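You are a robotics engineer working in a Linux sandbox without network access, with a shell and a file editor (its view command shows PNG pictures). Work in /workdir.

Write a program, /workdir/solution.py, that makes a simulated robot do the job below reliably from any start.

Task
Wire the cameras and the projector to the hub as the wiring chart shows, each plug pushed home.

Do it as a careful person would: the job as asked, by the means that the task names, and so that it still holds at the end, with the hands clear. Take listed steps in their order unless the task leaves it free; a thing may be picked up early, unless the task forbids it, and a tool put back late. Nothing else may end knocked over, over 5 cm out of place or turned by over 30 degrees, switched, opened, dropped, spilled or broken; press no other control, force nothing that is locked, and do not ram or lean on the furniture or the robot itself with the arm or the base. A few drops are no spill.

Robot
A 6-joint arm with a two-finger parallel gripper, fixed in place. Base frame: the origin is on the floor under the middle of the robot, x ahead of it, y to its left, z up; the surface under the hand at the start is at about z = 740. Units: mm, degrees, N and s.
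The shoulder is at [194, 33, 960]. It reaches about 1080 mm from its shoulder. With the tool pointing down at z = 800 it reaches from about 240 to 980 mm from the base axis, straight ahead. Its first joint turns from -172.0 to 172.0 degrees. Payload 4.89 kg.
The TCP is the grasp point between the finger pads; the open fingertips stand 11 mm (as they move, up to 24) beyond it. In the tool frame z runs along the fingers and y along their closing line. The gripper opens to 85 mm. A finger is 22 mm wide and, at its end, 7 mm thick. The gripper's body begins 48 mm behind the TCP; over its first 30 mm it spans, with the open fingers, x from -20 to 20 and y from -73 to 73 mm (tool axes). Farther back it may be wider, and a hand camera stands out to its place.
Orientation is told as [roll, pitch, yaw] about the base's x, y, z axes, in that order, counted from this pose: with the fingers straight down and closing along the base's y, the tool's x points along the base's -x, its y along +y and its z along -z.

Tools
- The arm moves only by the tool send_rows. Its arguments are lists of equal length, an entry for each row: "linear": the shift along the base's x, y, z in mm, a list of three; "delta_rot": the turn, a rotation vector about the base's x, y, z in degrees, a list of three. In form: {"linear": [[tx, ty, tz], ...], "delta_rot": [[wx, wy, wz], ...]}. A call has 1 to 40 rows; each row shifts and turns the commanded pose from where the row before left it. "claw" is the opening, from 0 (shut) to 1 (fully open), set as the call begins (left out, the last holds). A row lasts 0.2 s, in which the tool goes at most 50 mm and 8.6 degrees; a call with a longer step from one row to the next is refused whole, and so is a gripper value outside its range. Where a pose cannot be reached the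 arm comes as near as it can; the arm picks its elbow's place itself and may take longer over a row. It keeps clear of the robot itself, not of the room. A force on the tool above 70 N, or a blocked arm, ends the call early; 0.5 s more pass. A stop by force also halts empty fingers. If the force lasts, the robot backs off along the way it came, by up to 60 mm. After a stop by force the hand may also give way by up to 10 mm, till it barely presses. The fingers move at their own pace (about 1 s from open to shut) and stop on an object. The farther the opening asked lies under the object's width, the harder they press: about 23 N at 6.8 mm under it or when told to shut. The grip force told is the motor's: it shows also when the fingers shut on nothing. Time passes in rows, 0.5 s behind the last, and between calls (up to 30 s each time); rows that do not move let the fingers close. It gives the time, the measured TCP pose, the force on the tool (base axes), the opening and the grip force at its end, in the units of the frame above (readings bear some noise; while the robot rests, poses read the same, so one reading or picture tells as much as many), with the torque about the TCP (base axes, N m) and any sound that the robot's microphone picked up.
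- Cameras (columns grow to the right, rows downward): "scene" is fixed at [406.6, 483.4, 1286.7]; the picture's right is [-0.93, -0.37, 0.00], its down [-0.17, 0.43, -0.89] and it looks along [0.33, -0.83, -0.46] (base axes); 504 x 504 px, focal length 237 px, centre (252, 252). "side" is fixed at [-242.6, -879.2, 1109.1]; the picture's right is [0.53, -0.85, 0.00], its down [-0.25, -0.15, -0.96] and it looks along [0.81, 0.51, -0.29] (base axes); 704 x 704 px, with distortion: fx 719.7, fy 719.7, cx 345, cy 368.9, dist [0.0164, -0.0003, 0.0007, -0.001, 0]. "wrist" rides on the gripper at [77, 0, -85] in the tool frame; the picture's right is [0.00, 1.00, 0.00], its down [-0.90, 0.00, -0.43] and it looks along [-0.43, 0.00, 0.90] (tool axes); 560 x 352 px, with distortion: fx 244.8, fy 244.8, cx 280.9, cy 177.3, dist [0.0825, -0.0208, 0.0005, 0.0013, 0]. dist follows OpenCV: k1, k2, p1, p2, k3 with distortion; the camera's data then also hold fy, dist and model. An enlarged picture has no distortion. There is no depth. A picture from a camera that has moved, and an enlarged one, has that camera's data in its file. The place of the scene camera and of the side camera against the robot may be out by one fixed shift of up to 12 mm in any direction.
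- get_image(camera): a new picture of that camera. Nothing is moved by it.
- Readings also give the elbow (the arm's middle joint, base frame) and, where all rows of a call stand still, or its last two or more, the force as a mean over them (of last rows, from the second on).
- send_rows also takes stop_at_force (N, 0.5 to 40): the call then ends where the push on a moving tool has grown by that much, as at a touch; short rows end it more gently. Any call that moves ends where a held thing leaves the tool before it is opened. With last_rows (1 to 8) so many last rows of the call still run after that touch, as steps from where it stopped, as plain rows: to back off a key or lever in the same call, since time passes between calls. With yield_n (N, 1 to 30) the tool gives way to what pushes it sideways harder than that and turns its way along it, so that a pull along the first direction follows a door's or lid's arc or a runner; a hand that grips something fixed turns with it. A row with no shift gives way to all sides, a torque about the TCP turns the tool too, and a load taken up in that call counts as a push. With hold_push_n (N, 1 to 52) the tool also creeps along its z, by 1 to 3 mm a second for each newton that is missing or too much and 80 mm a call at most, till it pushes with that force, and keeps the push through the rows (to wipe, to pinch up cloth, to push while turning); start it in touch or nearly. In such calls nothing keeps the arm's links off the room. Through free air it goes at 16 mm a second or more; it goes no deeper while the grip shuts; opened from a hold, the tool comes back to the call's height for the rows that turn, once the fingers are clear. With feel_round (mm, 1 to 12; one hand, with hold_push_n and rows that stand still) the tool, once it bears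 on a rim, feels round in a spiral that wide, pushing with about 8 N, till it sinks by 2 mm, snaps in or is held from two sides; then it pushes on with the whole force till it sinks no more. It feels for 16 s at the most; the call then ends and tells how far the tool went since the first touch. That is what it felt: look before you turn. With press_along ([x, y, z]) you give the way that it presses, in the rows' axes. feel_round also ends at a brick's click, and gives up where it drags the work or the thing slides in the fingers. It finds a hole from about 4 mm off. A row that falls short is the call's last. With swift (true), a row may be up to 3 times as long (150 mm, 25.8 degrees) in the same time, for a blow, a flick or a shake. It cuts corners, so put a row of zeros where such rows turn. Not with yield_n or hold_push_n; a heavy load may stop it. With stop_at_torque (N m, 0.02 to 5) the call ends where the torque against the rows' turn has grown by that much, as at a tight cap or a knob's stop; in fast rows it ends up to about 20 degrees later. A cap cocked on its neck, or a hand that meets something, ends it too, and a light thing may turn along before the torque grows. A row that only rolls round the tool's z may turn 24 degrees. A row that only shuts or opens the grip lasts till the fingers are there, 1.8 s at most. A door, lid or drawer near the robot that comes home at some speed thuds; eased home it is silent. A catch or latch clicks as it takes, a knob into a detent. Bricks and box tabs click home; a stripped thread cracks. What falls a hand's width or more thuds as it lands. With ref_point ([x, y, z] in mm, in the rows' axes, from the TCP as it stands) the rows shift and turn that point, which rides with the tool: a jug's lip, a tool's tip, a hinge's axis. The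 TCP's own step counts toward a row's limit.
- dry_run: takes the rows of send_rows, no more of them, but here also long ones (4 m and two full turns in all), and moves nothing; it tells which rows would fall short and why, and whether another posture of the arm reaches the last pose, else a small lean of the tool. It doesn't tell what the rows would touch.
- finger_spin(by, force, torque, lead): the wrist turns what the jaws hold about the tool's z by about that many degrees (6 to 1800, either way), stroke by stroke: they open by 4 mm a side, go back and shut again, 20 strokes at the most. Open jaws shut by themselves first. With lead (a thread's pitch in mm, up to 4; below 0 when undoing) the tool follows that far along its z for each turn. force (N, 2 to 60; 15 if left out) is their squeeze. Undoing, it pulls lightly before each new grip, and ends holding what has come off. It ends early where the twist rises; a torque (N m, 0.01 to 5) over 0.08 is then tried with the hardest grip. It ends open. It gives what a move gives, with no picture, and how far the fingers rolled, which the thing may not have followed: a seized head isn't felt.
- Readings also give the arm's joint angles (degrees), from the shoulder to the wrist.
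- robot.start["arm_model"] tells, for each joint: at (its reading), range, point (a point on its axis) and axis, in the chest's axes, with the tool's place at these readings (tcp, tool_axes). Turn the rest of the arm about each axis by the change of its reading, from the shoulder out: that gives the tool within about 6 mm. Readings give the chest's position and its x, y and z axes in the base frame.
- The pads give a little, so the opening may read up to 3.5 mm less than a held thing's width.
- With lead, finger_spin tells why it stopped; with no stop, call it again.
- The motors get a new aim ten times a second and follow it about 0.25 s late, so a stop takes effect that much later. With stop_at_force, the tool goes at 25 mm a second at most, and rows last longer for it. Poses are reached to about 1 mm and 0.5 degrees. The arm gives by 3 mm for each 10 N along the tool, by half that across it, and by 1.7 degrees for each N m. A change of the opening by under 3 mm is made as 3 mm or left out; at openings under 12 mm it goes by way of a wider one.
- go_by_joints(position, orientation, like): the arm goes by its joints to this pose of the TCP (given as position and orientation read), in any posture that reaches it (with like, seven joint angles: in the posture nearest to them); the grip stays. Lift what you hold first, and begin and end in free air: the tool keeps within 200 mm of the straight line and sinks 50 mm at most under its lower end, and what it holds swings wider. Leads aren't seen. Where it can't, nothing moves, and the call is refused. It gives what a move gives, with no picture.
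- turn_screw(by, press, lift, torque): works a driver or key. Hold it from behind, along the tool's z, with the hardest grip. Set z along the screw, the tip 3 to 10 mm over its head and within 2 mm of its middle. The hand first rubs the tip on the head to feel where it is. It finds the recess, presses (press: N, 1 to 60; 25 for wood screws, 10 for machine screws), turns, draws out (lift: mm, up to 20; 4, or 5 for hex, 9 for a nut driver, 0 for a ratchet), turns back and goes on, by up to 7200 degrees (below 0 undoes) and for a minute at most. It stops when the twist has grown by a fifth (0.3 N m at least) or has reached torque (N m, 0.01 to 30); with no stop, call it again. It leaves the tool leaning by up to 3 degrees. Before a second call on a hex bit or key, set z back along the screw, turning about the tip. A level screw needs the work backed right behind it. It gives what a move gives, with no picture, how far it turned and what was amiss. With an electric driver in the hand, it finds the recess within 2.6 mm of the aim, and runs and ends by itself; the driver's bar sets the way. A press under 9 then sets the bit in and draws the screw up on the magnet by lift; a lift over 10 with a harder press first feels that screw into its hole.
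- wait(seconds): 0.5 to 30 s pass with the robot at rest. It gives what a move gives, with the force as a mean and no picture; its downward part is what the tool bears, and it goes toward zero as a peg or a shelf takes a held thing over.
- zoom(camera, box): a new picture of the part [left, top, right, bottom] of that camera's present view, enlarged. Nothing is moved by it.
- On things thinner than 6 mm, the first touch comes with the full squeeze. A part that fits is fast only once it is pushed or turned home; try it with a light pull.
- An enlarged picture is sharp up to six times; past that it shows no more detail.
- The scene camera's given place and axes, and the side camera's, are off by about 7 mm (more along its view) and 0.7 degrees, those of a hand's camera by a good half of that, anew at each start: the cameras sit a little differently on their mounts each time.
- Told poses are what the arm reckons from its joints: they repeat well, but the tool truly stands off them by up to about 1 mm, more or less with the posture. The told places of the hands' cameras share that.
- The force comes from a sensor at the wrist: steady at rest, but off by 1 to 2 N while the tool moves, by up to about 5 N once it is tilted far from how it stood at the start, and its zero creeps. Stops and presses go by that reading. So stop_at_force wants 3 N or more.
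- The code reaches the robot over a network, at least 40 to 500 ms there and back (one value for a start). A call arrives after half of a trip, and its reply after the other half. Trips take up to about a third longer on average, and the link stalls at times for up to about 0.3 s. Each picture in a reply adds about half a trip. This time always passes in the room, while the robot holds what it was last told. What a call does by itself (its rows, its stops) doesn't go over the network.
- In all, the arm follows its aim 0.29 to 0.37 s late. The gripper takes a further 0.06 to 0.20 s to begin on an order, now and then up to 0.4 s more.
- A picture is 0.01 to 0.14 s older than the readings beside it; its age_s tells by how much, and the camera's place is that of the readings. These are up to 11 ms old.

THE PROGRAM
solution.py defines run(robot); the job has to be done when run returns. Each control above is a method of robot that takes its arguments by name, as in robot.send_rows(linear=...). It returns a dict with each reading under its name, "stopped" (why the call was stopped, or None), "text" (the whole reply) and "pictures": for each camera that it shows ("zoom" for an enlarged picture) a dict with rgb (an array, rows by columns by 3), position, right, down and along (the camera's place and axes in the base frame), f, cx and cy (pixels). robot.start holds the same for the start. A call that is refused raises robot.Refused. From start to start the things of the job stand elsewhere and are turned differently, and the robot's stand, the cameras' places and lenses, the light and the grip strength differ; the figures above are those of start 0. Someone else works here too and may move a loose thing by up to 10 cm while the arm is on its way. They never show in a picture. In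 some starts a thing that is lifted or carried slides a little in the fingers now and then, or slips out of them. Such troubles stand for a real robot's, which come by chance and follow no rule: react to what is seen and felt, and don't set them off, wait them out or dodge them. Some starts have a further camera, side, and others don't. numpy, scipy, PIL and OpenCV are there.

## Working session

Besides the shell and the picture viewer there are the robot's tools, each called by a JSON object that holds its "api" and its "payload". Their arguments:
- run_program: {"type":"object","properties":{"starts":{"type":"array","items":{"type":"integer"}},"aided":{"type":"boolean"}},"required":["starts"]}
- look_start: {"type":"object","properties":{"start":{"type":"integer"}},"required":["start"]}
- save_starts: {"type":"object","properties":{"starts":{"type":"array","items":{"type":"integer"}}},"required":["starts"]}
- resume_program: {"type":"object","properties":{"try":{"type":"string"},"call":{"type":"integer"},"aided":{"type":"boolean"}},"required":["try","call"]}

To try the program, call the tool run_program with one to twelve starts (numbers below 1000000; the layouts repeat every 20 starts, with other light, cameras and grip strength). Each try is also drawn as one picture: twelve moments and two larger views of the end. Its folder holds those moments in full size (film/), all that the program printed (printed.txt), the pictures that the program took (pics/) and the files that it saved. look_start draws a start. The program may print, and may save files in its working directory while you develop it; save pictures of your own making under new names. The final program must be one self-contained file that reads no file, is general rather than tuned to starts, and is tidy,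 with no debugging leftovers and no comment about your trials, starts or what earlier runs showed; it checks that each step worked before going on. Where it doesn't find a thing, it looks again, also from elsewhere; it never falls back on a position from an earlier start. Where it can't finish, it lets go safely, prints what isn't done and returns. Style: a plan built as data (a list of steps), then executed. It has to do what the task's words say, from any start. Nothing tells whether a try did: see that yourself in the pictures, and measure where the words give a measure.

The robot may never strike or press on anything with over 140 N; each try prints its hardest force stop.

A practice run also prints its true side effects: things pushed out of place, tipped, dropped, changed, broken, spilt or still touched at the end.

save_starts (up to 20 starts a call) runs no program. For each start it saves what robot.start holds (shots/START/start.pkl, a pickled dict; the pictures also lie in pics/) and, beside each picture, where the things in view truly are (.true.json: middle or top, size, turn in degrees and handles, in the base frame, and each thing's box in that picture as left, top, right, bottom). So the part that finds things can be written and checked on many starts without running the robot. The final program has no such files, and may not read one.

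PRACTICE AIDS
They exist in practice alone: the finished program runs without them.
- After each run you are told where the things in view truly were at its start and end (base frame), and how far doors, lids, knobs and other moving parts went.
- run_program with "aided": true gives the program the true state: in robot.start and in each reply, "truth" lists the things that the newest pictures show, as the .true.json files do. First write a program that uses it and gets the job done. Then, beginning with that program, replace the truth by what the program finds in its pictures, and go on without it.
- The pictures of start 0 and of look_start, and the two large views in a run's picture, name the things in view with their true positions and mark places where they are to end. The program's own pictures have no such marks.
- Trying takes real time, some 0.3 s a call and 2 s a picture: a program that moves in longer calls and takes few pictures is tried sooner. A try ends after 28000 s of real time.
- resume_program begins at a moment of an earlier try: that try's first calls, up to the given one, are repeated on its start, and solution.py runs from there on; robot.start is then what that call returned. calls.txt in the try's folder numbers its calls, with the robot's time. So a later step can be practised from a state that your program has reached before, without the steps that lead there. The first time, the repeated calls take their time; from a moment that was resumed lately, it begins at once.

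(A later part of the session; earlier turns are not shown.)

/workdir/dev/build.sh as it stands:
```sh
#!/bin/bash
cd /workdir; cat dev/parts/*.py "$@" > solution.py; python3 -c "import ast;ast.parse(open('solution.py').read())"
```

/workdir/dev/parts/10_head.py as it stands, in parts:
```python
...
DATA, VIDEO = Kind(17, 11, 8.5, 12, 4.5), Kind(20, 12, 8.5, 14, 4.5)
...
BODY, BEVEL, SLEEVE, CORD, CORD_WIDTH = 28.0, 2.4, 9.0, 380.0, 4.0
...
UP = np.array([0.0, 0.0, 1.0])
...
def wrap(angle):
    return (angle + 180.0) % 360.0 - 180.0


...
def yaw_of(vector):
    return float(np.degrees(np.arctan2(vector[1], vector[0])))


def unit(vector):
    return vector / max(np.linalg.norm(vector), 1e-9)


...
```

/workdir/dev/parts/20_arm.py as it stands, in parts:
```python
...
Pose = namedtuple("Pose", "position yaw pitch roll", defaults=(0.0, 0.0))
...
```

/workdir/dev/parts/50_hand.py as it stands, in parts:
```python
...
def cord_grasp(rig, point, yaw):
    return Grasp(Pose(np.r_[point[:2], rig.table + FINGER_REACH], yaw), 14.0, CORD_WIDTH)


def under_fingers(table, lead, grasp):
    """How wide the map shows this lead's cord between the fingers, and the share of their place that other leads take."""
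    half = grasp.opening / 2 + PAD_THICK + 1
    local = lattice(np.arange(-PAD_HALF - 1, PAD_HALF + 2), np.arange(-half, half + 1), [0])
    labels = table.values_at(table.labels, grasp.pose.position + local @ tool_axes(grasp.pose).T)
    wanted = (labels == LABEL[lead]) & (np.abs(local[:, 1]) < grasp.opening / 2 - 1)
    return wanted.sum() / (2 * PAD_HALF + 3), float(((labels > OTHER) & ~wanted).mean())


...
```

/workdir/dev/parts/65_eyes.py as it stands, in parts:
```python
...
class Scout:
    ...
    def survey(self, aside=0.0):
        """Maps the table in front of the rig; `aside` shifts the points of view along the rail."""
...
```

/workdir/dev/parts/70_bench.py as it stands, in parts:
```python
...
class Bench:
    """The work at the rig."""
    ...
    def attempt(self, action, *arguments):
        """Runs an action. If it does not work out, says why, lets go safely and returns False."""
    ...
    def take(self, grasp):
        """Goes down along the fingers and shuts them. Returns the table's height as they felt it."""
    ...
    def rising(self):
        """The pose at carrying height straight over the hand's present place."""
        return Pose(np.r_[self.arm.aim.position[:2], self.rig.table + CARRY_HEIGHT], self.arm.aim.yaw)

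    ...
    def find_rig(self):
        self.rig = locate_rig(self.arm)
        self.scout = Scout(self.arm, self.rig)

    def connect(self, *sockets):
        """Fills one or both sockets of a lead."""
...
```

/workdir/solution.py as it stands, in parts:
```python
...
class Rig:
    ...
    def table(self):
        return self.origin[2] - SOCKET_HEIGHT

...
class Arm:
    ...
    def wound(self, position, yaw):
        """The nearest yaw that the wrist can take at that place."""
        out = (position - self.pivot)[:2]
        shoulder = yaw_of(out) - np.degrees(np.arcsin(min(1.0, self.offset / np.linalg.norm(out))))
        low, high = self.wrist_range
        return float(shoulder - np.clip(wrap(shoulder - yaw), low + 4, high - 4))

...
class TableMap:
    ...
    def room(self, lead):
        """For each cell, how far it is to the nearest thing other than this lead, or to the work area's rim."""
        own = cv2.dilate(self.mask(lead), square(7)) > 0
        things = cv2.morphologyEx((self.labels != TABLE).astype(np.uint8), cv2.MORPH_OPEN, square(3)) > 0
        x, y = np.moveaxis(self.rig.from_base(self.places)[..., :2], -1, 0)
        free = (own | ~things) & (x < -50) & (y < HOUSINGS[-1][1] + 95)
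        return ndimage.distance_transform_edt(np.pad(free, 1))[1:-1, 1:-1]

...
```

```bash
cd /workdir && cat dev/parts/70_bench.py; cat dev/x_debug.py dev/x_t3.py dev/sum.sh
```

```text
# ---------------------------------------------------------------- handling the leads

CARRY_HEIGHT = 100.0
CORD_PULL, HOME_PUSH = 5.0, 38.0
SEATED_GAP = 1.2
TIP_OVER = 60.0
# Offsets (left, up) at which a socket is tried.
PROBES = [(0, 0.2), (0, 1.0), (0, -1.0), (0, 0), (0.9, 0), (-0.9, 0), (0, 2.2), (0, -2.2)]

# A place to lay a plug, and how good it is.
Spot = namedtuple("Spot", "place score")


class Bench:
    """The work at the rig."""

    def __init__(self, robot):
        self.arm = Arm(robot)
        self.rig = None
        self.scout = None
        self.way_back = []
        self.troubles = 0  # since the last plug went home
        self.moves = 0  # of the lead in work, since then
        self.unconfirmed = list(SOCKET_Y)

    def attempt(self, action, *arguments):
        """Runs an action. If it does not work out, says why, lets go safely and returns False."""
        try:
            action(*arguments)
        except (Trouble, self.arm.robot.Refused) as trouble:
            print(f"Trouble: {trouble}")
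            self.put_back()
            return False
        return True

    # ---- taking and letting go

    def has_room(self, grasp):
        return clearance(self.rig, grasp.pose, grasp.opening, self.scout.filled) > 2.5

    def least_crowded(self, grasps, measure):
        """The first of the grasps that no cord is in the way of or, the more has failed, one that brushes cords."""
        best, least = None, min(0.01 * 4 ** self.troubles, 0.5)
        for grasp in filter(self.has_room, grasps):
            share = measure(grasp)
            if share < 0.002:
                return grasp
            if share < least:
                best, least = grasp, share
        return best

    def take(self, grasp):
        """Goes down along the fingers and shuts them. Returns the table's height as they felt it."""
        arm, table = self.arm, self.rig.table
        along = tool_axes(grasp.pose)[:, 2]

        def short_by(distance):
            return grasp.pose._replace(position=grasp.pose.position - distance * along)

        def left():
            arm.rest()
            return (grasp.pose.position - arm.pose.position) @ along

        arm.go(short_by((grasp.pose.position[2] - arm.aim.position[2]) / along[2]), opening=grasp.opening)
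        arm.move(short_by(3.0), guard=6.0)
        if left() > 6.5:
            raise Trouble("something is in the fingers' way")
        if hand_points(grasp.pose, grasp.opening)[:, 2].min() > table + 1.5:
            arm.go(grasp.pose)
        elif not arm.move(short_by(-3.0), step=0.7, guard=4.0):
            arm.go(short_by(left() + (1.0 if grasp.width > CORD_WIDTH else 0.0)))
            felt = hand_points(arm.aim, grasp.opening)[:, 2].min() - 1.0
            table = felt if abs(felt - table) < 1.5 else table
        arm.grip(0.0)
        if not 0.4 * grasp.width < arm.opening < grasp.width + 2.0:
            raise Trouble(f"the fingers shut to {arm.opening:.1f} mm instead of {grasp.width:.0f} mm")
        self.way_back = [arm.aim._replace(position=arm.aim.position - along)]
        return table

    def pick(self, plug, grasp):
        """Takes a plug. Returns it as it is held, or None if it is not held squarely by its narrow sides."""
        plug = replace(plug, front=plug.front + (self.take(grasp) - self.rig.table) * UP)
        held = plug.carried(self.arm.pose, NEUTRAL)
        if abs(self.arm.opening - plug.kind.width) > 1.2:
            return None
        return Plug(plug.lead, held.front * [1, 0, 1], 0.0, held.pitch, 0.0 if plug.is_flat else held.roll)

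    def carry(self, *poses):
        """Moves what is held through the poses, without pulling hard on its cord."""
        arm = self.arm
        unloaded = arm.force
        for pose in poses:
            pose = arm.within_reach(pose)
            self.way_back.append(arm.aim)
            for _ in range(3):
                arrived = arm.move(pose, step=CARRY, guard=CORD_PULL)
                if not arrived:
                    arm.rest()
                if arm.opening < 1.0:
                    raise Trouble("the lead has slipped out of the fingers")
                if arrived or np.linalg.norm(arm.force - unloaded) > CORD_PULL - 1.5:
                    break
            if not arrived:
                raise Trouble("the lead is caught, or the arm cannot get there")

    def let_go(self):
        """Opens the fingers a little and draws them out."""
        arm = self.arm
        self.way_back = []
        arm.grip(min(max(arm.opening + 7.0, 13.0), FULL_OPENING))
        arm.move(arm.shifted(-50 * tool_axes(arm.aim)[:, 2]), guard=8.0)

    def put_back(self):
        """After a trouble: takes what is still held back to where it came from, and lets go."""
        for pose in self.way_back[::-1]:
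            if self.arm.opening > 1.0:
                self.arm.move(pose, step=CARRY, guard=CORD_PULL + 3)
        self.let_go()

    # ---- moving a lead about

    def tether(self, lead):
        """Where the cord leaves the lead's seated plug, or None if both ends are loose."""
        names = [name for name in self.scout.filled if SOCKET_LEAD[name] == lead]
        return self.scout.seated(names[0]).to_base([-BODY - SLEEVE, 0, 0]) if names else None

    def free_spot(self, lead, anchor, near, far, favoured):
        """The place on the table with most room, about between `near` and `far` from an anchor."""
        table = self.scout.table
        distance = np.linalg.norm((table.places - anchor)[..., :2], axis=-1)
        score = np.minimum(table.room(lead), 60.0) - 0.4 * np.maximum(near - distance, 0) - np.maximum(distance - far, 0)
        score -= 0.06 * np.linalg.norm(table.places - favoured, axis=-1)
        return Spot(table.places[np.unravel_index(score.argmax(), score.shape)], score.max())

    def landing(self, name):
        """Where to lay the other end of a loose lead when one end goes into this socket."""
        lead = SOCKET_LEAD[name]
        side = np.sign(np.mean([SOCKET_Y[end] for end in ENDS[lead]]) - SOCKET_Y[name])
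        favoured = self.rig.above_table(-200, SOCKET_Y[name] + 260 * side, 0)
        return self.free_spot(lead, self.rig.socket(name), 260, 350, favoured)

    def rising(self):
        """The pose at carrying height straight over the hand's present place."""
        return Pose(np.r_[self.arm.aim.position[:2], self.rig.table + CARRY_HEIGHT], self.arm.aim.yaw)

    def lifted_way(self, spot, goal, hanging=CORD):
        """The way to a goal on which a loose lead is lifted clear, and laid out from a spot toward the goal."""
        start, onward = self.rising(), unit((goal.position - spot) * [1, 1, 0])
        course = goal.yaw + wrap(yaw_of(onward) - goal.yaw)
        over = np.r_[(spot + 30 * onward)[:2], self.rig.table + hanging + 25]
        top = over + 90 * UP
        return [start, Pose(np.r_[(0.6 * start.position + 0.4 * top)[:2], top[2]], (start.yaw + course) / 2),
                Pose(top, course), Pose(over, course), Pose(0.4 * over + 0.6 * goal.position + 65 * UP, course), goal]

    def tethered_way(self, tether, goal, slack=CORD):
        """The way to a goal on which the slack of a lead that is plugged in at one end stays off the table."""
        rig, start = self.rig, self.rising()
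        way = [start]
        for share in (0.25, 0.5, 0.75):
            place = start.position + share * (goal.position - start.position)
            x, y, _ = rig.from_base(place)
            height = np.sqrt(max((0.71 * slack) ** 2 - np.sum((place - tether)[:2] ** 2), 0))
            way.append(Pose(rig.above_table(min(x, -100), y, np.clip(height, CARRY_HEIGHT, 200)),
                            start.yaw + share * (goal.yaw - start.yaw)))
        return way + [goal]

    def lay_out(self, lead, length, on_edge=False):
        """Lays a lead so that a loose plug lies free and flat. The lead is held `length` mm from that plug."""
        arm, rig, here = self.arm, self.rig, self.arm.aim.position
        tether = self.tether(lead)
        if tether is None:
            spot = self.free_spot(lead, here, 60, 240, rig.above_table(-210, rig.from_base(here)[1], 0)).place
            place = self.free_spot(lead, spot, 220 - length, 300 - length, here).place
            yaw = yaw_of(place - spot)
        else:
            side = np.sign(rig.from_base(here)[1] - rig.from_base(tether)[1]) * (-1 if on_edge and self.moves else 1)
            spot = self.free_spot(lead, tether, 250, 310, tether + rig.axes @ [-170, 500 * side, 0]).place
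            yaw = yaw_of(spot - tether)
            x, y, z = rig.from_base(spot - (length + BODY / 2 if length else 0.0) * heading(yaw))
            place = rig.to_base([min(x, -85.0), y, z])
        self.moves += 1
        # A plug on its edge is tipped over toward the rig, as the hand leans away from it.
        roll = -TIP_OVER * np.sign(wrap(yaw - rig.yaw)) if on_edge else 0.0
        end = Pose(np.r_[place[:2], rig.table], arm.wound(place, yaw), 0.0, roll)
        end = end._replace(position=end.position + UP * (rig.table + 2.0 - hand_points(end, 22.0)[:, 2].min()))
        goal = Pose(np.r_[place[:2], rig.table + CARRY_HEIGHT + 20], end.yaw)
        rest = CORD - length
        self.carry(*(self.lifted_way(spot, goal, rest) if tether is None else self.tethered_way(tether, goal, rest)))
        if on_edge:
            arm.go(goal._replace(roll=roll))
        arm.move(end, guard=CORD_PULL)
        self.let_go()

    def cord_holds(self, lead, rough):
        """Places on the cord, the best first, as (length to the loose plug, point, yaw toward that plug)."""
        points, yaws = self.scout.table.cord(lead)
        tether, holds = self.tether(lead), []
        if rough is not None:
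            trail = follow(points, yaws, rough.to_base([-BODY - SLEEVE, 0, 0]), rough.yaw + 180)
            holds = [(length + SLEEVE, point, way + 180) for length, point, way in trail]
        elif tether is not None:
            trail = follow(points, yaws, tether, self.rig.yaw + 180)
            holds = [(CORD - length, point, way) for length, point, way in trail]
        wanted = (35, 70, 120)[(self.moves + self.troubles) % 3]
        holds = sorted((hold for hold in holds if 20 < hold[0] < CORD / 2), key=lambda hold: abs(hold[0] - wanted))
        far_out = [tether is None or np.linalg.norm(point - tether) > 130 for point in points]
        return holds + [(CORD / 2, point, yaw) for point, yaw in zip(points[far_out], yaws[far_out])]

    def pull_out(self, lead, rough):
        """Frees a plug that cannot be taken where it lies, by moving the lead by its cord."""
        arm, rig, scout, looked = self.arm, self.rig, self.scout, []
        for length, point, yaw in self.cord_holds(lead, rough):
            if len(looked) == 4 or any(np.linalg.norm(point - other) < 25 for other in looked):
                continue
            grasp = cord_grasp(rig, point, arm.wound(point, yaw))
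            if not self.least_crowded([grasp], partial(cord_crowding, scout.table, lead)):
                continue
            looked.append(point)
            view, labels = scout.from_above(point, grasp.pose.yaw)
            close = TableMap(rig, [(view, labels)])
            nearest = sorted(zip(*close.cord(lead)), key=lambda entry: np.linalg.norm(entry[0] - point))[:8]
            grasps = [cord_grasp(rig, place, arm.wound(place, yaw + wrap(2 * (way - yaw)) / 2)) for place, way in nearest]
            grasp = self.least_crowded(grasps, partial(cord_crowding, close, lead))
            if grasp:
                self.take(raised_to_cord(close, lead, grasp, view.origin))
                return self.lay_out(lead, length)
        raise Trouble("it cannot be taken anywhere")

    # ---- plugging in

    def bring(self, held, name):
        """Carries the held plug to just in front of its socket."""
        rig, tether = self.rig, self.tether(held.lead)
        front = Pose(rig.above_table(-100.0, SOCKET_Y[name], CARRY_HEIGHT), self.arm.wound(rig.socket(name), rig.yaw))
        way = self.lifted_way(self.landing(name).place, front) if tether is None else self.tethered_way(tether, front)
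        before = pose_for(held, replace(self.scout.seated(name, held.kind.tip + 8), roll=held.roll), front.yaw)
        self.carry(*way, before._replace(position=before.position + rig.axes @ [-10, 0, 25]), before)

    def insert(self, held, name):
        """Puts the held plug into the socket before it and pushes it home."""
        arm, rig, tip, inward = self.arm, self.rig, held.kind.tip, self.rig.axes[:, 0]
        arm.rest()
        held, view = self.scout.in_hand(held)
        socket, seen = replace(self.scout.seated(name), roll=held.roll), find_socket(view, rig, name, 2.5)
        if seen is not None:
            socket = replace(socket, front=seen)
        for offset in PROBES:
            arm.settle(pose_for(held, socket.nudged(np.r_[-2.5 - tip, offset, 0, 0, 0]), arm.aim.yaw), 3.0 * inward)
            arm.move(arm.shifted(7.0 * inward), step=1.5, guard=14.0)
            arm.rest()
            x, y, z = rig.from_base(held.carried(NEUTRAL, arm.pose).front)
            if x + tip > 1.7 and np.hypot(y - SOCKET_Y[name], z) < 2.5:
                self.push_home(-x)
                self.scout.filled[name] = held.roll
                return
        raise Trouble(f"the plug does not enter {name}")

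    def push_home(self, distance):
        """Pushes the held plug on by a distance and firmly against the housing, and lets go."""
        arm = self.arm
        self.way_back = []
        arm.move(arm.shifted((distance + 9.0) * self.rig.axes[:, 0]), step=2.0, guard=HOME_PUSH)
        arm.rest()
        arm.go(arm.aim._replace(position=arm.pose.position + 0.8 * self.rig.axes[:, 0]))
        self.let_go()

    def secure(self, name):
        """Sees that a plug is home, and pushes it again if it stands out."""
        scout = self.scout
        for _ in range(3):
            gap = scout.gap(name)
            if gap is None:
                scout.filled.pop(name, None)
                raise Trouble(f"there is no plug in {name}")
            scout.filled.setdefault(name, 0.0)
            if gap < SEATED_GAP:
                return
            plug = scout.seated(name, gap)
            self.take(next(plug_grasps(self.rig, plug, self.arm.aim.yaw))._replace(opening=plug.kind.width + 7.0))
            self.push_home(gap)
        raise Trouble(f"the plug in {name} does not go home")

    def loose_ends(self, lead, wanted):
        """Pairs loose plugs with the wanted sockets, the best first: that leaves the cord untwisted and has room."""
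        free = sorted(set(ENDS[lead]) - set(self.scout.filled), key=SOCKET_Y.get)
        seen = self.scout.table.plugs(lead)
        plugs, spare = seen[:len(free)], seen[len(free):len(free) + 1]
        if len(plugs) == 2:
            left = heading(plugs[0].yaw + 90) + heading(plugs[1].yaw + 90)
            plugs.sort(key=lambda plug: plug.middle @ left)
        pairs = list(zip(plugs, free))
        untwisted = sorted((pair for pair in pairs if pair[1] in wanted), key=lambda pair: -self.landing(pair[1]).score)
        return untwisted + [(plug, wanted[0]) for plug in [plug for plug, name in pairs if name not in wanted] + spare]

    def plug_in(self, lead, wanted):
        """Plugs in one loose end of a lead or, if none can be taken well, moves it to where it can be."""
        scout = self.scout
        scout.survey((0, 50, -50)[self.troubles % 3])
        ends = self.loose_ends(lead, wanted)
        if self.troubles % 2:
            ends[:2] = ends[:2][::-1]
        time_to_move = self.troubles == 3 * (self.moves + 1)
        for rough, name in [] if time_to_move else ends:
            plug, sights = scout.inspect(rough)
            grasps = plug_grasps(self.rig, plug, self.arm.wound(plug.middle, plug.yaw)) if plug else []
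            grasp = self.least_crowded(grasps, partial(crowding, sights))
            if not grasp:
                continue
            held = self.pick(plug, grasp)
            if held is None:
                return self.lay_out(lead, 0.0, plug.is_flat)
            self.bring(held, name)
            self.insert(held, name)
            self.secure(name)
            self.troubles = self.moves = 0
            return
        self.pull_out(lead, ends[0][0] if ends else None)

    # ---- the steps of the plan

    def find_rig(self):
        self.rig = locate_rig(self.arm)
        self.scout = Scout(self.arm, self.rig)

    def connect(self, *sockets):
        """Fills one or both sockets of a lead."""
        lead = SOCKET_LEAD[sockets[0]]
        self.troubles = self.moves = 0
        while wanted := [name for name in sockets if name not in self.scout.filled]:
            if self.troubles + self.moves >= 10:
                raise Trouble(f"the {lead} lead could not be plugged in")
            if not self.attempt(self.plug_in, lead, wanted):
                self.troubles += 1

    def check(self, sockets):
        """Looks at the sockets, and notes those whose plug is not home."""
        gaps = {name: self.scout.gap(name) for name in sockets}
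        self.unconfirmed = [name for name, gap in gaps.items() if gap is None or gap >= SEATED_GAP]

    def confirm(self, *sockets):
        """Looks at the sockets once more. After mending any, it looks at all of them again."""
        self.check(sockets)
        for _ in range(3):
            if not self.unconfirmed:
                return
            for name in self.unconfirmed:
                self.attempt(self.secure, name)
                self.attempt(self.connect, name)
            self.check(sockets)

    def withdraw(self):
        """Takes the open hand up and away from the rig."""
        position = self.rig.above_table(-170, RIG_MIDDLE, 300)
        self.scout.fly(Pose(position, self.arm.wound(position, self.rig.yaw)), FULL_OPENING)


# ======== debugging (not part of the final file)
import pickle, time as _time
_st={'n':0,'bench':None}
def _r(a,n=1): return np.round(np.asarray(a,float),n).tolist()
def _pl(p,rig=True):
    if p is None: return 'None'
    R=_st['bench'].rig
    if rig: return '%s(%s y%.0f p%.1f r%.1f)'%(p.lead,_r(R.from_base(p.middle)+[0,0,45]),wrap(p.yaw-R.yaw),p.pitch,p.roll)
    return '%s(%s y%.1f p%.1f r%.1f)'%(p.lead,_r(p.front,2),p.yaw,p.pitch,p.roll)
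_log=open('log.txt','w')
def D(*a):
    b=_st['bench']; print('[%d %.0fs]'%(_st['n'],b.arm.reply['time_s'] if b else 0),*a,file=_log,flush=True)
class _Spy:
    def __init__(s,r): s._r=r; s.start=r.start; s.Refused=r.Refused
    def __getattr__(s,k):
        f=getattr(s._r,k)
        def g(**kw):
            r=f(**kw); _st['n']+=1; b=_st['bench']
            if b is not None and b.rig is not None and k in('send_rows','wait') and (_st.get('v') or r['stopped']):
                R=b.rig; print('     .',_st['n'],k[:4],_r(R.from_base(r['position'])+[0,0,45],2),_r(np.array(r['orientation'])-[0,0,R.yaw]),'F',_r(np.array(r['contact_force'])@R.axes),'w',r['grip_width'],(r['stopped'] or '')[:110],file=_log,flush=True)
            t=r.get('text','')
            for line in t.split('\n'):
                if any(w in line.lower() for w in('sound','click','thud','heard')): D('TEXT',line)
            return r
        return g
def _wrap(cls,name,show,verbose=False):
    if not hasattr(cls,name): return
    f=getattr(cls,name)
    def g(self,*a,**k):
        old=_st.get('v'); _st['v']=verbose or old
        try: r=f(self,*a,**k)
        except Trouble as e:
            D(name,'TROUBLE',e); raise
        finally: _st['v']=old
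        t=show(self,a,r)
        if t is not None: D(name,t)
        return r
    setattr(cls,name,g)
_PAL=np.array([[0,0,0],[120,140,160],[50,50,50]]+[{'blue':[0,0,255],'green':[0,200,0],'white':[255,255,255],'red':[255,0,0],'yellow':[255,220,0],'purple':[190,0,255]}[k] for k in KIND],np.uint8)
def _survey(b,a,r):
    cv2.imwrite('map_%04d.png'%_st['n'],_PAL[b.table.labels][:,:,::-1]); return ''
def _xy(p): return _r(_st['bench'].rig.from_base(p)+[0,0,45],0)
def _g(r):
    R=_st['bench'].rig
    return 'None' if r is None else '%s y%.0f p%.0f r%.0f open %.0f'%(_r(R.from_base(r.pose.position)+[0,0,45]),r.pose.yaw-R.yaw,r.pose.pitch,r.pose.roll,r.opening)
_wrap(Scout,'survey',_survey)
_wrap(Bench,'find_rig',lambda b,a,r:(pickle.dump(dict(origin=b.rig.origin,yaw=b.rig.yaw,mount=b.arm.mount),open('rig.pkl','wb')),'%s %.2f %s'%(_r(b.rig.origin),b.rig.yaw,_r(b.arm.mount,2)))[1])
_wrap(Bench,'loose_ends',lambda b,a,r:' '.join(_pl(p)+'>'+n for p,n in r))
_wrap(Scout,'inspect',lambda b,a,r:_pl(r[0]))
_wrap(Bench,'least_crowded',lambda b,a,r:None if (r is None and a[1].func is cord_crowding) else _g(r)+(' crowd %.3f'%a[1](r) if r else ''))
_wrap(Bench,'take',lambda b,a,r:'%s felt %.2f w %.1f'%(_g(a[0]),r-b.rig.table,b.arm.opening))
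_wrap(Bench,'pick',lambda b,a,r:_pl(r,False))
_wrap(Scout,'in_hand',lambda b,a,r:_pl(r[0],False))
_wrap(Bench,'lifted_way',lambda b,a,r:'%s room %.0f'%(_xy(a[0]),b.scout.table.values_at(b.scout.table.room(_st['lead']),a[0])))
_pi=Bench.plug_in
def _pi2(b,lead,w):
    _st['lead']=lead; return _pi(b,lead,w)
Bench.plug_in=_pi2
_wrap(Bench,'lay_out',lambda b,a,r:'RELOCATED %s at %s'%(a,_xy(b.arm.aim.position)))
_wrap(Bench,'pull_out',lambda b,a,r:None)
_wrap(Bench,'bring',lambda b,a,r:'F %s'%_r(b.arm.force@b.rig.axes))
_wrap(Bench,'insert',lambda b,a,r:a[1],True)
_wrap(Bench,'put_back',lambda b,a,r:'')
_rc=raised_to_cord
def raised_to_cord(t,l,g,c):
    r=_rc(t,l,g,c); D("cord width",round(under_fingers(t,l,g)[0],2),"lift",round(r.pose.position[2]-g.pose.position[2])); return r
_wrap(Scout,'gap',lambda b,a,r:'%s %s'%(a[0],None if r is None else round(r,2)))
_fp,_fs=fit_plug,find_socket
def fit_plug(S,g,*a,**k):
    r=_fp(S,g,*a,**k); print('     fit',_pl(r[0]),'%.2f'%r[1],file=_log)
    if len({id(c.view) for c in S})==1:
        v=S[0].view; im=v.rgb.copy(); pts=np.vstack([c.edges(v,r[0])[0] for c in S])
        for u in v.project(r[0].to_base(pts)): cv2.circle(im,tuple(np.round(u*8).astype(int)),8,(255,0,255),-1,cv2.LINE_AA,3)
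        cv2.imwrite('fit_%04d.png'%_st['n'],im[:,:,::-1])
    return r
def find_socket(v,rig,name,*a):
    r=_fs(v,rig,name,*a)
    if _st['bench'].rig is not None: D('socket',name,None if r is None else _r(rig.from_base(r)[1:]-[SOCKET_Y[name],0],2))
    return r
_init=Bench.__init__
def _i(self,robot):
    _init(self,_Spy(robot)); _st['bench']=self
Bench.__init__=_i
_wd=Bench.withdraw
def _wd2(b):
    b.scout.survey(); _wd(b)
Bench.withdraw=_wd2

def run(robot):
    b=Bench(robot); b.find_rig()
    b.connect("HUB VIDEO")
    for i in range(2):
        b.scout.survey(); b.moves=0
        rough,name=b.loose_ends("white",["PROJECTOR VIDEO"])[0]
        plug,sights=b.scout.inspect(rough)
        grasp=next(plug_grasps(b.rig,plug,b.arm.wound(plug.middle,plug.yaw)))
        b.pick(plug,grasp); print(i,'roll',plug.roll,'opening',b.arm.opening)
        b.lay_out("white",0.0,True)
    b.scout.survey(); b.moves=0
    print(b.attempt(b.plug_in,"white",["PROJECTOR VIDEO"]), b.scout.filled)
#!/bin/bash
# sum.sh run...  : short account of each run
cd /workdir
for r in "$@"; do echo "== $r snaps $(grep -c 'heard: snap' runs/$r/log.txt) gaps $(grep '\] gap' runs/$r/log.txt | tail -12 | awk '{printf "%s ", $NF}')"
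grep -v '^     ' runs/$r/log.txt | grep -E 'TROUBLE|RELOC|None|TEXT|crowd 0.0[0-9]*[1-9]' | grep -v 'heard: snap' | grep -vE 'pull_out TROUBLE (the|some)' | cut -c1-125
grep -E '^     \. ' runs/$r/log.txt | grep stopped | grep -v -E ' 2[34]\.[0-9]+\] ' | grep -v -E 'F \[-(1[3-9]|[2-5][0-9])' | cut -c5-110 | head -${K:-6}
done
```

```bash
cd /workdir && cat > dev/x_t4.py <<'EOF'

def _back(self, spot, goal, hanging=CORD):
    start, onward = self.rising(), unit((goal.position - spot) * [1, 1, 0])
    course = goal.yaw + wrap(yaw_of(onward) + 180 - goal.yaw)
    over = np.r_[(spot + 30 * onward)[:2], self.rig.table + hanging + 25]
    top = over + 90 * UP
    return [start, Pose(np.r_[(0.6 * start.position + 0.4 * top)[:2], top[2]], (start.yaw + course) / 2),
            Pose(top, course), Pose(over, course), Pose(0.4 * over + 0.6 * goal.position + 65 * UP, course), goal._replace(yaw=course), goal]
Bench.lifted_way=_back
def run(robot):
    b=Bench(robot); b.find_rig()
    b.connect("HUB VIDEO")
    b.scout.survey(); b.moves=0
    print(b.attempt(b.plug_in,"white",["PROJECTOR VIDEO"]), b.scout.filled)
EOF
dev/build.sh dev/x_debug.py dev/x_t4.py && echo ok
```

```text
ok
```

{"api": "run_program", "payload": {"starts": [0,1]}}

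```text
start 0: the program ran to its end; ended at 267 s after 153 calls; force stops 0; side effects: none; picture: runs/019_start0/film.png
truly, at the start (base frame, mm): blue lead middle [397.0, -511.0, 743.0]; blue plug middle [408.0, -395.0, 745.0], turned -16.0 degrees; blue plug middle [452.0, -408.0, 745.0], turned -16.0 degrees; yellow lead middle [264.0, -729.0, 743.0]; yellow plug middle [342.0, -640.0, 745.0], turned -53.0 degrees; yellow plug middle [377.0, -681.0, 745.0], turned -59.0 degrees; white lead middle [616.0, -237.0, 743.0]; white plug middle [667.0, -132.0, 746.0], turned -37.0 degrees; white plug middle [704.0, -160.0, 746.0], turned -37.0 degrees; red lead middle [459.0, -445.0, 747.0]; red plug middle [545.0, -366.0, 746.0], turned -59.0 degrees; red plug middle [568.0, -405.0, 746.0], turned -59.0 degrees; green lead middle [681.0, -313.0, 743.0]; green plug middle [744.0, -215.0, 745.0], turned -44.0 degrees; green plug middle [777.0, -246.0, 745.0], turned -44.0 degrees; purple lead middle [291.0, -647.0, 743.0]
truly, at the end (base frame, mm): blue lead middle [397.0, -511.0, 743.0]; blue plug middle [408.0, -395.0, 745.0], turned -16.0 degrees; blue plug middle [452.0, -408.0, 745.0], turned -16.0 degrees; yellow lead middle [264.0, -729.0, 743.0]; yellow plug middle [342.0, -640.0, 745.0], turned -53.0 degrees; yellow plug middle [377.0, -681.0, 745.0], turned -59.0 degrees; white lead middle [547.0, -441.0, 775.0]; white plug middle [694.0, -415.0, 785.0], turned 45.0 degrees; white plug middle [540.0, -569.0, 785.0], turned -135.0 degrees; red lead middle [452.0, -429.0, 748.0]; red plug middle [545.0, -365.0, 746.0], turned -63.0 degrees; red plug middle [570.0, -405.0, 746.0], turned -75.0 degrees; green lead middle [681.0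, -313.0, 743.0]; green plug middle [744.0, -215.0, 745.0], turned -44.0 degrees; green plug middle [777.0, -246.0, 745.0], turned -44.0 degrees; purple lead middle [291.0, -647.0, 743.0]
True {'HUB VIDEO': np.float64(-0.040440139020553566), 'PROJECTOR VIDEO': np.float64(-0.06252261000977097)}

start 1: the program ran to its end; ended at 272 s after 137 calls; force stops 0; side effects: none; picture: runs/019_start1/film.png
truly, at the start (base frame, mm): blue lead middle [275.0, -456.0, 743.0]; blue plug middle [356.0, -372.0, 745.0], turned -55.0 degrees; blue plug middle [382.0, -409.0, 745.0], turned -55.0 degrees; yellow lead middle [244.0, -727.0, 743.0]; yellow plug middle [319.0, -635.0, 745.0], turned -50.0 degrees; yellow plug middle [349.0, -670.0, 745.0], turned -50.0 degrees; white lead middle [433.0, -261.0, 743.0]; white plug middle [532.0, -199.0, 746.0], turned -69.0 degrees; white plug middle [549.0, -242.0, 746.0], turned -69.0 degrees; red lead middle [322.0, -582.0, 743.0]; red plug middle [354.0, -482.0, 746.0], turned -9.0 degrees; red plug middle [400.0, -489.0, 746.0], turned -9.0 degrees; green lead middle [465.0, -418.0, 743.0]; green plug middle [526.0, -317.0, 745.0], turned -46.0 degrees; green plug middle [558.0, -350.0, 745.0], turned -46.0 degrees; purple lead middle [56.0, -641.0, 743.0]
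truly, at the end (base frame, mm): blue lead middle [275.0, -456.0, 743.0]; blue plug middle [356.0, -372.0, 745.0], turned -55.0 degrees; blue plug middle [382.0, -409.0, 745.0], turned -55.0 degrees; yellow lead middle [244.0, -728.0, 743.0]; yellow plug middle [319.0, -635.0, 745.0], turned -49.0 degrees; yellow plug middle [349.0, -670.0, 745.0], turned -50.0 degrees; white lead middle [375.0, -495.0, 772.0]; white plug middle [421.0, -326.0, 750.0], turned 172.0 degrees; white plug middle [398.0, -640.0, 785.0], turned -135.0 degrees; red lead middle [320.0, -582.0, 743.0]; red plug middle [351.0, -480.0, 746.0], turned -12.0 degrees; red plug middle [400.0, -491.0, 746.0], turned -9.0 degrees; green lead middle [465.0, -418.0, 743.0]; green plug middle [526.0, -317.0, 745.0], turned -46.0 degrees; green plug middle [558.0, -350.0, 745.0], turned -46.0 degrees; purple lead middle [56.0, -641.0, 743.0]
True {'HUB VIDEO': np.float64(0.048264928009904735)}
```

```bash
cd /workdir && grep -v '^     fit' runs/019_start0/log.txt | cut -c1-170 | tail -50; echo; grep -v '^     ' runs/019_start1/log.txt | cut -c1-170 | tail -22
```

```text
[76 150s] bring F [0.1, -0.7, 0.3]
     . 77 wait [-34.36, 112.53, 64.4] [-0.1, 0.1, -0.1] F [0.0, -0.7, 0.1] w 20.0 
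[78 151s] in_hand white([18.04, 0.03, -18.31] y0.3 p-2.4 r-0.0)
[78 151s] socket HUB VIDEO [-0.06, -0.01]
     . 79 send [-27.58, 113.1, 64.3] [-0.1, 2.5, -0.5] F [0.3, 0.3, 0.1] w 20.0 
     . 80 wait [-27.58, 113.1, 64.4] [-0.1, 2.5, -0.5] F [0.6, 0.2, 0.2] w 20.0 
     . 81 send [-28.14, 113.67, 63.5] [-0.1, 2.5, -0.5] F [0.4, -0.1, -0.2] w 20.0 
     . 82 wait [-28.14, 113.67, 63.7] [-0.1, 2.5, -0.5] F [0.2, 0.1, -0.3] w 20.0 
     . 83 send [-28.28, 113.81, 64.6] [-0.1, 2.5, -0.5] F [-0.2, 0.1, 0.1] w 20.0 
     . 84 wait [-28.36, 113.74, 64.7] [-0.1, 2.5, -0.5] F [0.1, 0.0, 0.1] w 20.0 
     . 85 send [-22.84, 114.02, 64.6] [0.0, 2.8, -0.5] F [-5.8, 0.6, 1.9] w 20.0 
     . 86 wait [-22.84, 114.02, 64.6] [0.0, 2.8, -0.5] F [-5.8, 0.6, 1.5] w 20.0 
     . 87 send [-14.57, 114.1, 63.6] [0.0, 3.9, -0.4] F [-26.5, -0.8, 3.2] w 20.0 
[87 162s] TEXT heard: snap
     . 88 wait [-14.43, 114.1, 63.5] [0.0, 3.9, -0.4] F [-26.7, -0.7, 3.3] w 20.0 
     . 89 send [-14.78, 114.03, 63.3] [0.1, 3.0, -0.3] F [-9.0, 2.8, 1.6] w 20.0 
     . 90 send [-14.78, 114.03, 63.3] [0.1, 3.0, -0.3] F [0.3, -0.3, -0.2] w 27.3 
     . 91 wait [-14.78, 114.03, 63.3] [0.1, 3.0, -0.3] F [-0.0, 0.1, -0.2] w 27.3 
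     . 92 send [-10.82, 113.18, 113.5] [-0.1, 2.6, -0.3] F [0.8, -0.1, 0.4] w 27.3 
[92 173s] insert HUB VIDEO
[95 175s] gap HUB VIDEO -0.24
[104 186s] survey 
[113 196s] survey 
[113 196s] loose_ends white([-185.0, 251.0, 6.0] y114 p0.0 r0.0)>PROJECTOR VIDEO white([-82.0, 110.0, 10.0] y-54 p0.0 r90.0)>PROJECTOR VIDEO
[119 206s] inspect white([-185.1, 249.8, 7.7] y115 p5.1 r-0.0)
[119 206s] least_crowded [-184.3, 248.1, 25.9] y115 p5 r-0 open 25 crowd 0.000
     . 123 send [-182.97, 246.76, 28.9] [-0.2, 5.2, 115.2] F [-0.0, 0.1, 0.8] w 25.1 stopped in row 6: the force on the tool changed by as much as was asked; the commande
[127 222s] take [-184.3, 248.1, 25.9] y115 p5 r-0 open 25 felt 0.00 w 20.0
[127 222s] pick white([17.75, -0.0, -21.88] y0.0 p-0.1 r0.0)
[134 242s] bring F [0.5, 0.1, 0.6]
     . 135 wait [-33.48, 332.51, 66.4] [0.1, 0.0, -0.1] F [0.7, 0.4, 0.7] w 20.0 
[136 244s] in_hand white([15.77, 0.12, -21.51] y0.1 p-1.9 r-0.1)
[136 244s] socket PROJECTOR VIDEO [-0.16, -0.25]
     . 137 send [-26.34, 332.59, 66.2] [0.2, 1.7, -0.1] F [-0.1, -0.1, -0.1] w 20.0 
     . 138 wait [-26.41, 332.66, 66.2] [0.2, 1.7, -0.1] F [0.2, 0.1, -0.3] w 20.0 
     . 139 send [-25.7, 331.1, 67.3] [0.2, 1.8, -0.1] F [0.1, 0.1, -0.1] w 20.0 
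     . 140 wait [-25.63, 331.17, 67.3] [0.2, 1.7, -0.1] F [0.2, 0.2, -0.2] w 20.0 
     . 141 send [-25.42, 332.38, 66.4] [0.2, 1.8, -0.1] F [-0.1, 0.1, 0.1] w 20.0 
     . 142 wait [-25.35, 332.31, 66.5] [0.2, 1.7, -0.1] F [0.2, 0.1, -0.1] w 20.0 
     . 143 send [-21.67, 332.17, 67.8] [0.1, 2.2, -0.2] F [-10.7, -2.5, 5.4] w 20.0 
     . 144 wait [-21.67, 332.17, 67.8] [0.1, 2.2, -0.2] F [-10.6, -2.3, 5.3] w 20.0 
     . 145 send [-12.69, 331.96, 66.7] [0.0, 2.8, 0.0] F [-32.2, -2.4, 7.0] w 20.0 
[145 254s] TEXT heard: snap
     . 146 wait [-12.62, 332.03, 66.7] [0.0, 2.7, 0.0] F [-32.4, -2.1, 7.1] w 20.0 
     . 147 send [-12.9, 331.89, 66.5] [0.1, 2.1, -0.1] F [-5.7, -1.8, 2.4] w 20.0 
     . 148 send [-12.9, 331.89, 66.5] [0.1, 2.1, 0.0] F [0.4, 0.0, -0.2] w 27.3 
     . 149 wait [-12.9, 331.89, 66.5] [0.1, 2.1, 0.0] F [0.4, -0.1, -0.3] w 27.3 
     . 150 send [-9.37, 332.88, 115.8] [-0.1, 1.8, -0.4] F [0.4, 0.3, -0.3] w 27.3 
[150 264s] insert PROJECTOR VIDEO
[153 267s] gap PROJECTOR VIDEO -0.17

[53 78s] survey 
[53 78s] loose_ends white([-189.0, 503.0, 6.0] y66 p0.0 r0.0)>HUB VIDEO white([-231.0, 522.0, 6.0] y66 p0.0 r0.0)>HUB VIDEO
[59 89s] inspect white([-189.0, 502.0, 6.0] y66 p0.0 r0.0)
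[59 89s] least_crowded [-190.4, 498.8, 24.7] y66 p0 r0 open 30 crowd 0.000
[67 105s] take [-190.4, 498.8, 24.7] y66 p0 r0 open 30 felt -0.80 w 20.0
[67 105s] pick white([17.34, -0.0, -19.13] y0.0 p0.1 r0.0)
[76 163s] bring F [0.1, 0.1, 0.7]
[78 164s] in_hand white([17.35, 0.34, -18.46] y0.3 p-2.1 r0.0)
[78 164s] socket HUB VIDEO [0.22, -0.17]
[85 174s] TEXT heard: snap
[90 185s] insert HUB VIDEO
[93 188s] gap HUB VIDEO -0.37
[102 200s] survey 
[111 212s] survey 
[111 212s] loose_ends white([-161.0, 243.0, 6.0] y120 p0.0 r0.0)>PROJECTOR VIDEO
[117 223s] inspect white([-161.9, 242.4, 6.0] y121 p0.0 r0.0)
[117 223s] least_crowded None
[117 223s] least_crowded [-124.0, 186.0, 24.0] y122 p0 r0 open 14 crowd 0.000
[120 228s] least_crowded [-125.0, 184.0, 24.0] y123 p0 r0 open 14 crowd 0.000
[120 228s] cord width 4.24 lift 0
[128 245s] take [-125.0, 184.0, 24.0] y123 p0 r0 open 14 felt -0.90 w 2.4
[137 272s] lay_out RELOCATED ('white', np.float64(54.20357933592638)) at [-177.0, 311.0, 76.0]
```

```bash
cd /workdir && dev/build.sh && awk 'length>120{print FILENAME": "FNR": "length}' solution.py && python3 - <<'EOF'
import ast,re,collections
src=open('/workdir/solution.py').read()
t=ast.parse(src)
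names=set()
for n in ast.walk(t):
    if isinstance(n,(ast.FunctionDef,ast.ClassDef)): names.add(n.name)
    if isinstance(n,ast.Name) and isinstance(n.ctx,ast.Store): names.add(n.id)
    if isinstance(n,ast.arg): names.add(n.arg)
    if isinstance(n,ast.alias): names.add(n.asname or n.name)
    if isinstance(n,ast.Attribute) and isinstance(n.ctx,ast.Store): names.add(n.attr)
for n in sorted(names):
    c=len(re.findall(r'\b'+re.escape(n)+r'\b',src))
    if c<2: print('once',n)
# unused locals / args
for f in ast.walk(t):
    if isinstance(f,ast.FunctionDef):
        st={n.id for n in ast.walk(f) if isinstance(n,ast.Name) and isinstance(n.ctx,ast.Store)}|{a.arg for a in f.args.args}
        ld={n.id for n in ast.walk(f) if isinstance(n,ast.Name) and isinstance(n.ctx,ast.Load)}
        u=st-ld-{'_','self'}
        if u: print(f.name,u)
EOF
wc -l solution.py
```

```text
solution.py: 856: 122
solution.py: 1221: 121
solution.py: 1312: 122
1476 solution.py
```

```bash
cd /workdir && python3 - <<'EOF'
import re
def sub(path,a,b):
    s=open(path).read(); assert s.count(a)==1,(path,a,s.count(a)); open(path,'w').write(s.replace(a,b))
sub('dev/parts/50_hand.py','"""How wide the map shows this lead\'s cord between the fingers, and the share of their place that other leads take."""',
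 '"""How wide this lead\'s cord shows between the fingers, and the share of their place that other leads take."""')
sub('dev/parts/70_bench.py','''        score = np.minimum(table.room(lead), 60.0) - 0.4 * np.maximum(near - distance, 0) - np.maximum(distance - far, 0)
        score -= 0.06''','''        score = np.minimum(table.room(lead), 60.0)
        score -= 0.4 * np.maximum(near - distance, 0) + np.maximum(distance - far, 0)
        score -= 0.06''')
sub('dev/parts/70_bench.py','''            grasps = [cord_grasp(rig, place, arm.wound(place, yaw + wrap(2 * (way - yaw)) / 2)) for place, way in nearest]
''','''            grasps = [cord_grasp(rig, place, arm.wound(place, yaw + wrap(2 * (way - yaw)) / 2))
                      for place, way in nearest]
''')
EOF
dev/build.sh && awk 'length>120{print FILENAME": "FNR": "length}' solution.py; grep -n -B3 -A1 '^# -------' solution.py | head -80; dev/build.sh dev/x_debug.py; cp -r dev/parts dev/parts_020
```

```text
15-from scipy.optimize import least_squares
16-from scipy.spatial.transform import Rotation
17-
18:# ---------------------------------------------------------------- the job
19-
--
51-RIG_MIDDLE = 165.0
52-TABLE_Z = 740.0
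53-
54:# ---------------------------------------------------------------- geometry
55-
--
164-        return self.to_base([0, SOCKET_Y[name], 0])
165-
166-
167:# ---------------------------------------------------------------- the arm
168-
--
308-        return self.look([*(middle - half), *(middle + half)])
309-
310-
311:# ---------------------------------------------------------------- seeing the rig
312-
--
444-    return Rig(values[:3], float(values[3])), values[4:], [name for (_, name, _), ok in zip(seen, fitting) if ok]
445-
446-
447:# ---------------------------------------------------------------- seeing the leads
448-
--
788-
789-
790-
791:# ---------------------------------------------------------------- room for the hand
792-
--
872-    lift = height - 25.0 if height > 35.0 else 0.0
873-    return grasp._replace(pose=grasp.pose._replace(position=grasp.pose.position + lift * UP))
874-
875:# ---------------------------------------------------------------- finding the rig
876-
--
960-
961-
962-
963:# ---------------------------------------------------------------- looking at the work
964-
--
1088-        return None
1089-
1090-
1091:# ---------------------------------------------------------------- handling the leads
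1092-
--
1446-        self.scout.fly(Pose(position, self.arm.wound(position, self.rig.yaw)), FULL_OPENING)
1447-
1448-
1449:# ---------------------------------------------------------------- the plan
1450-
```

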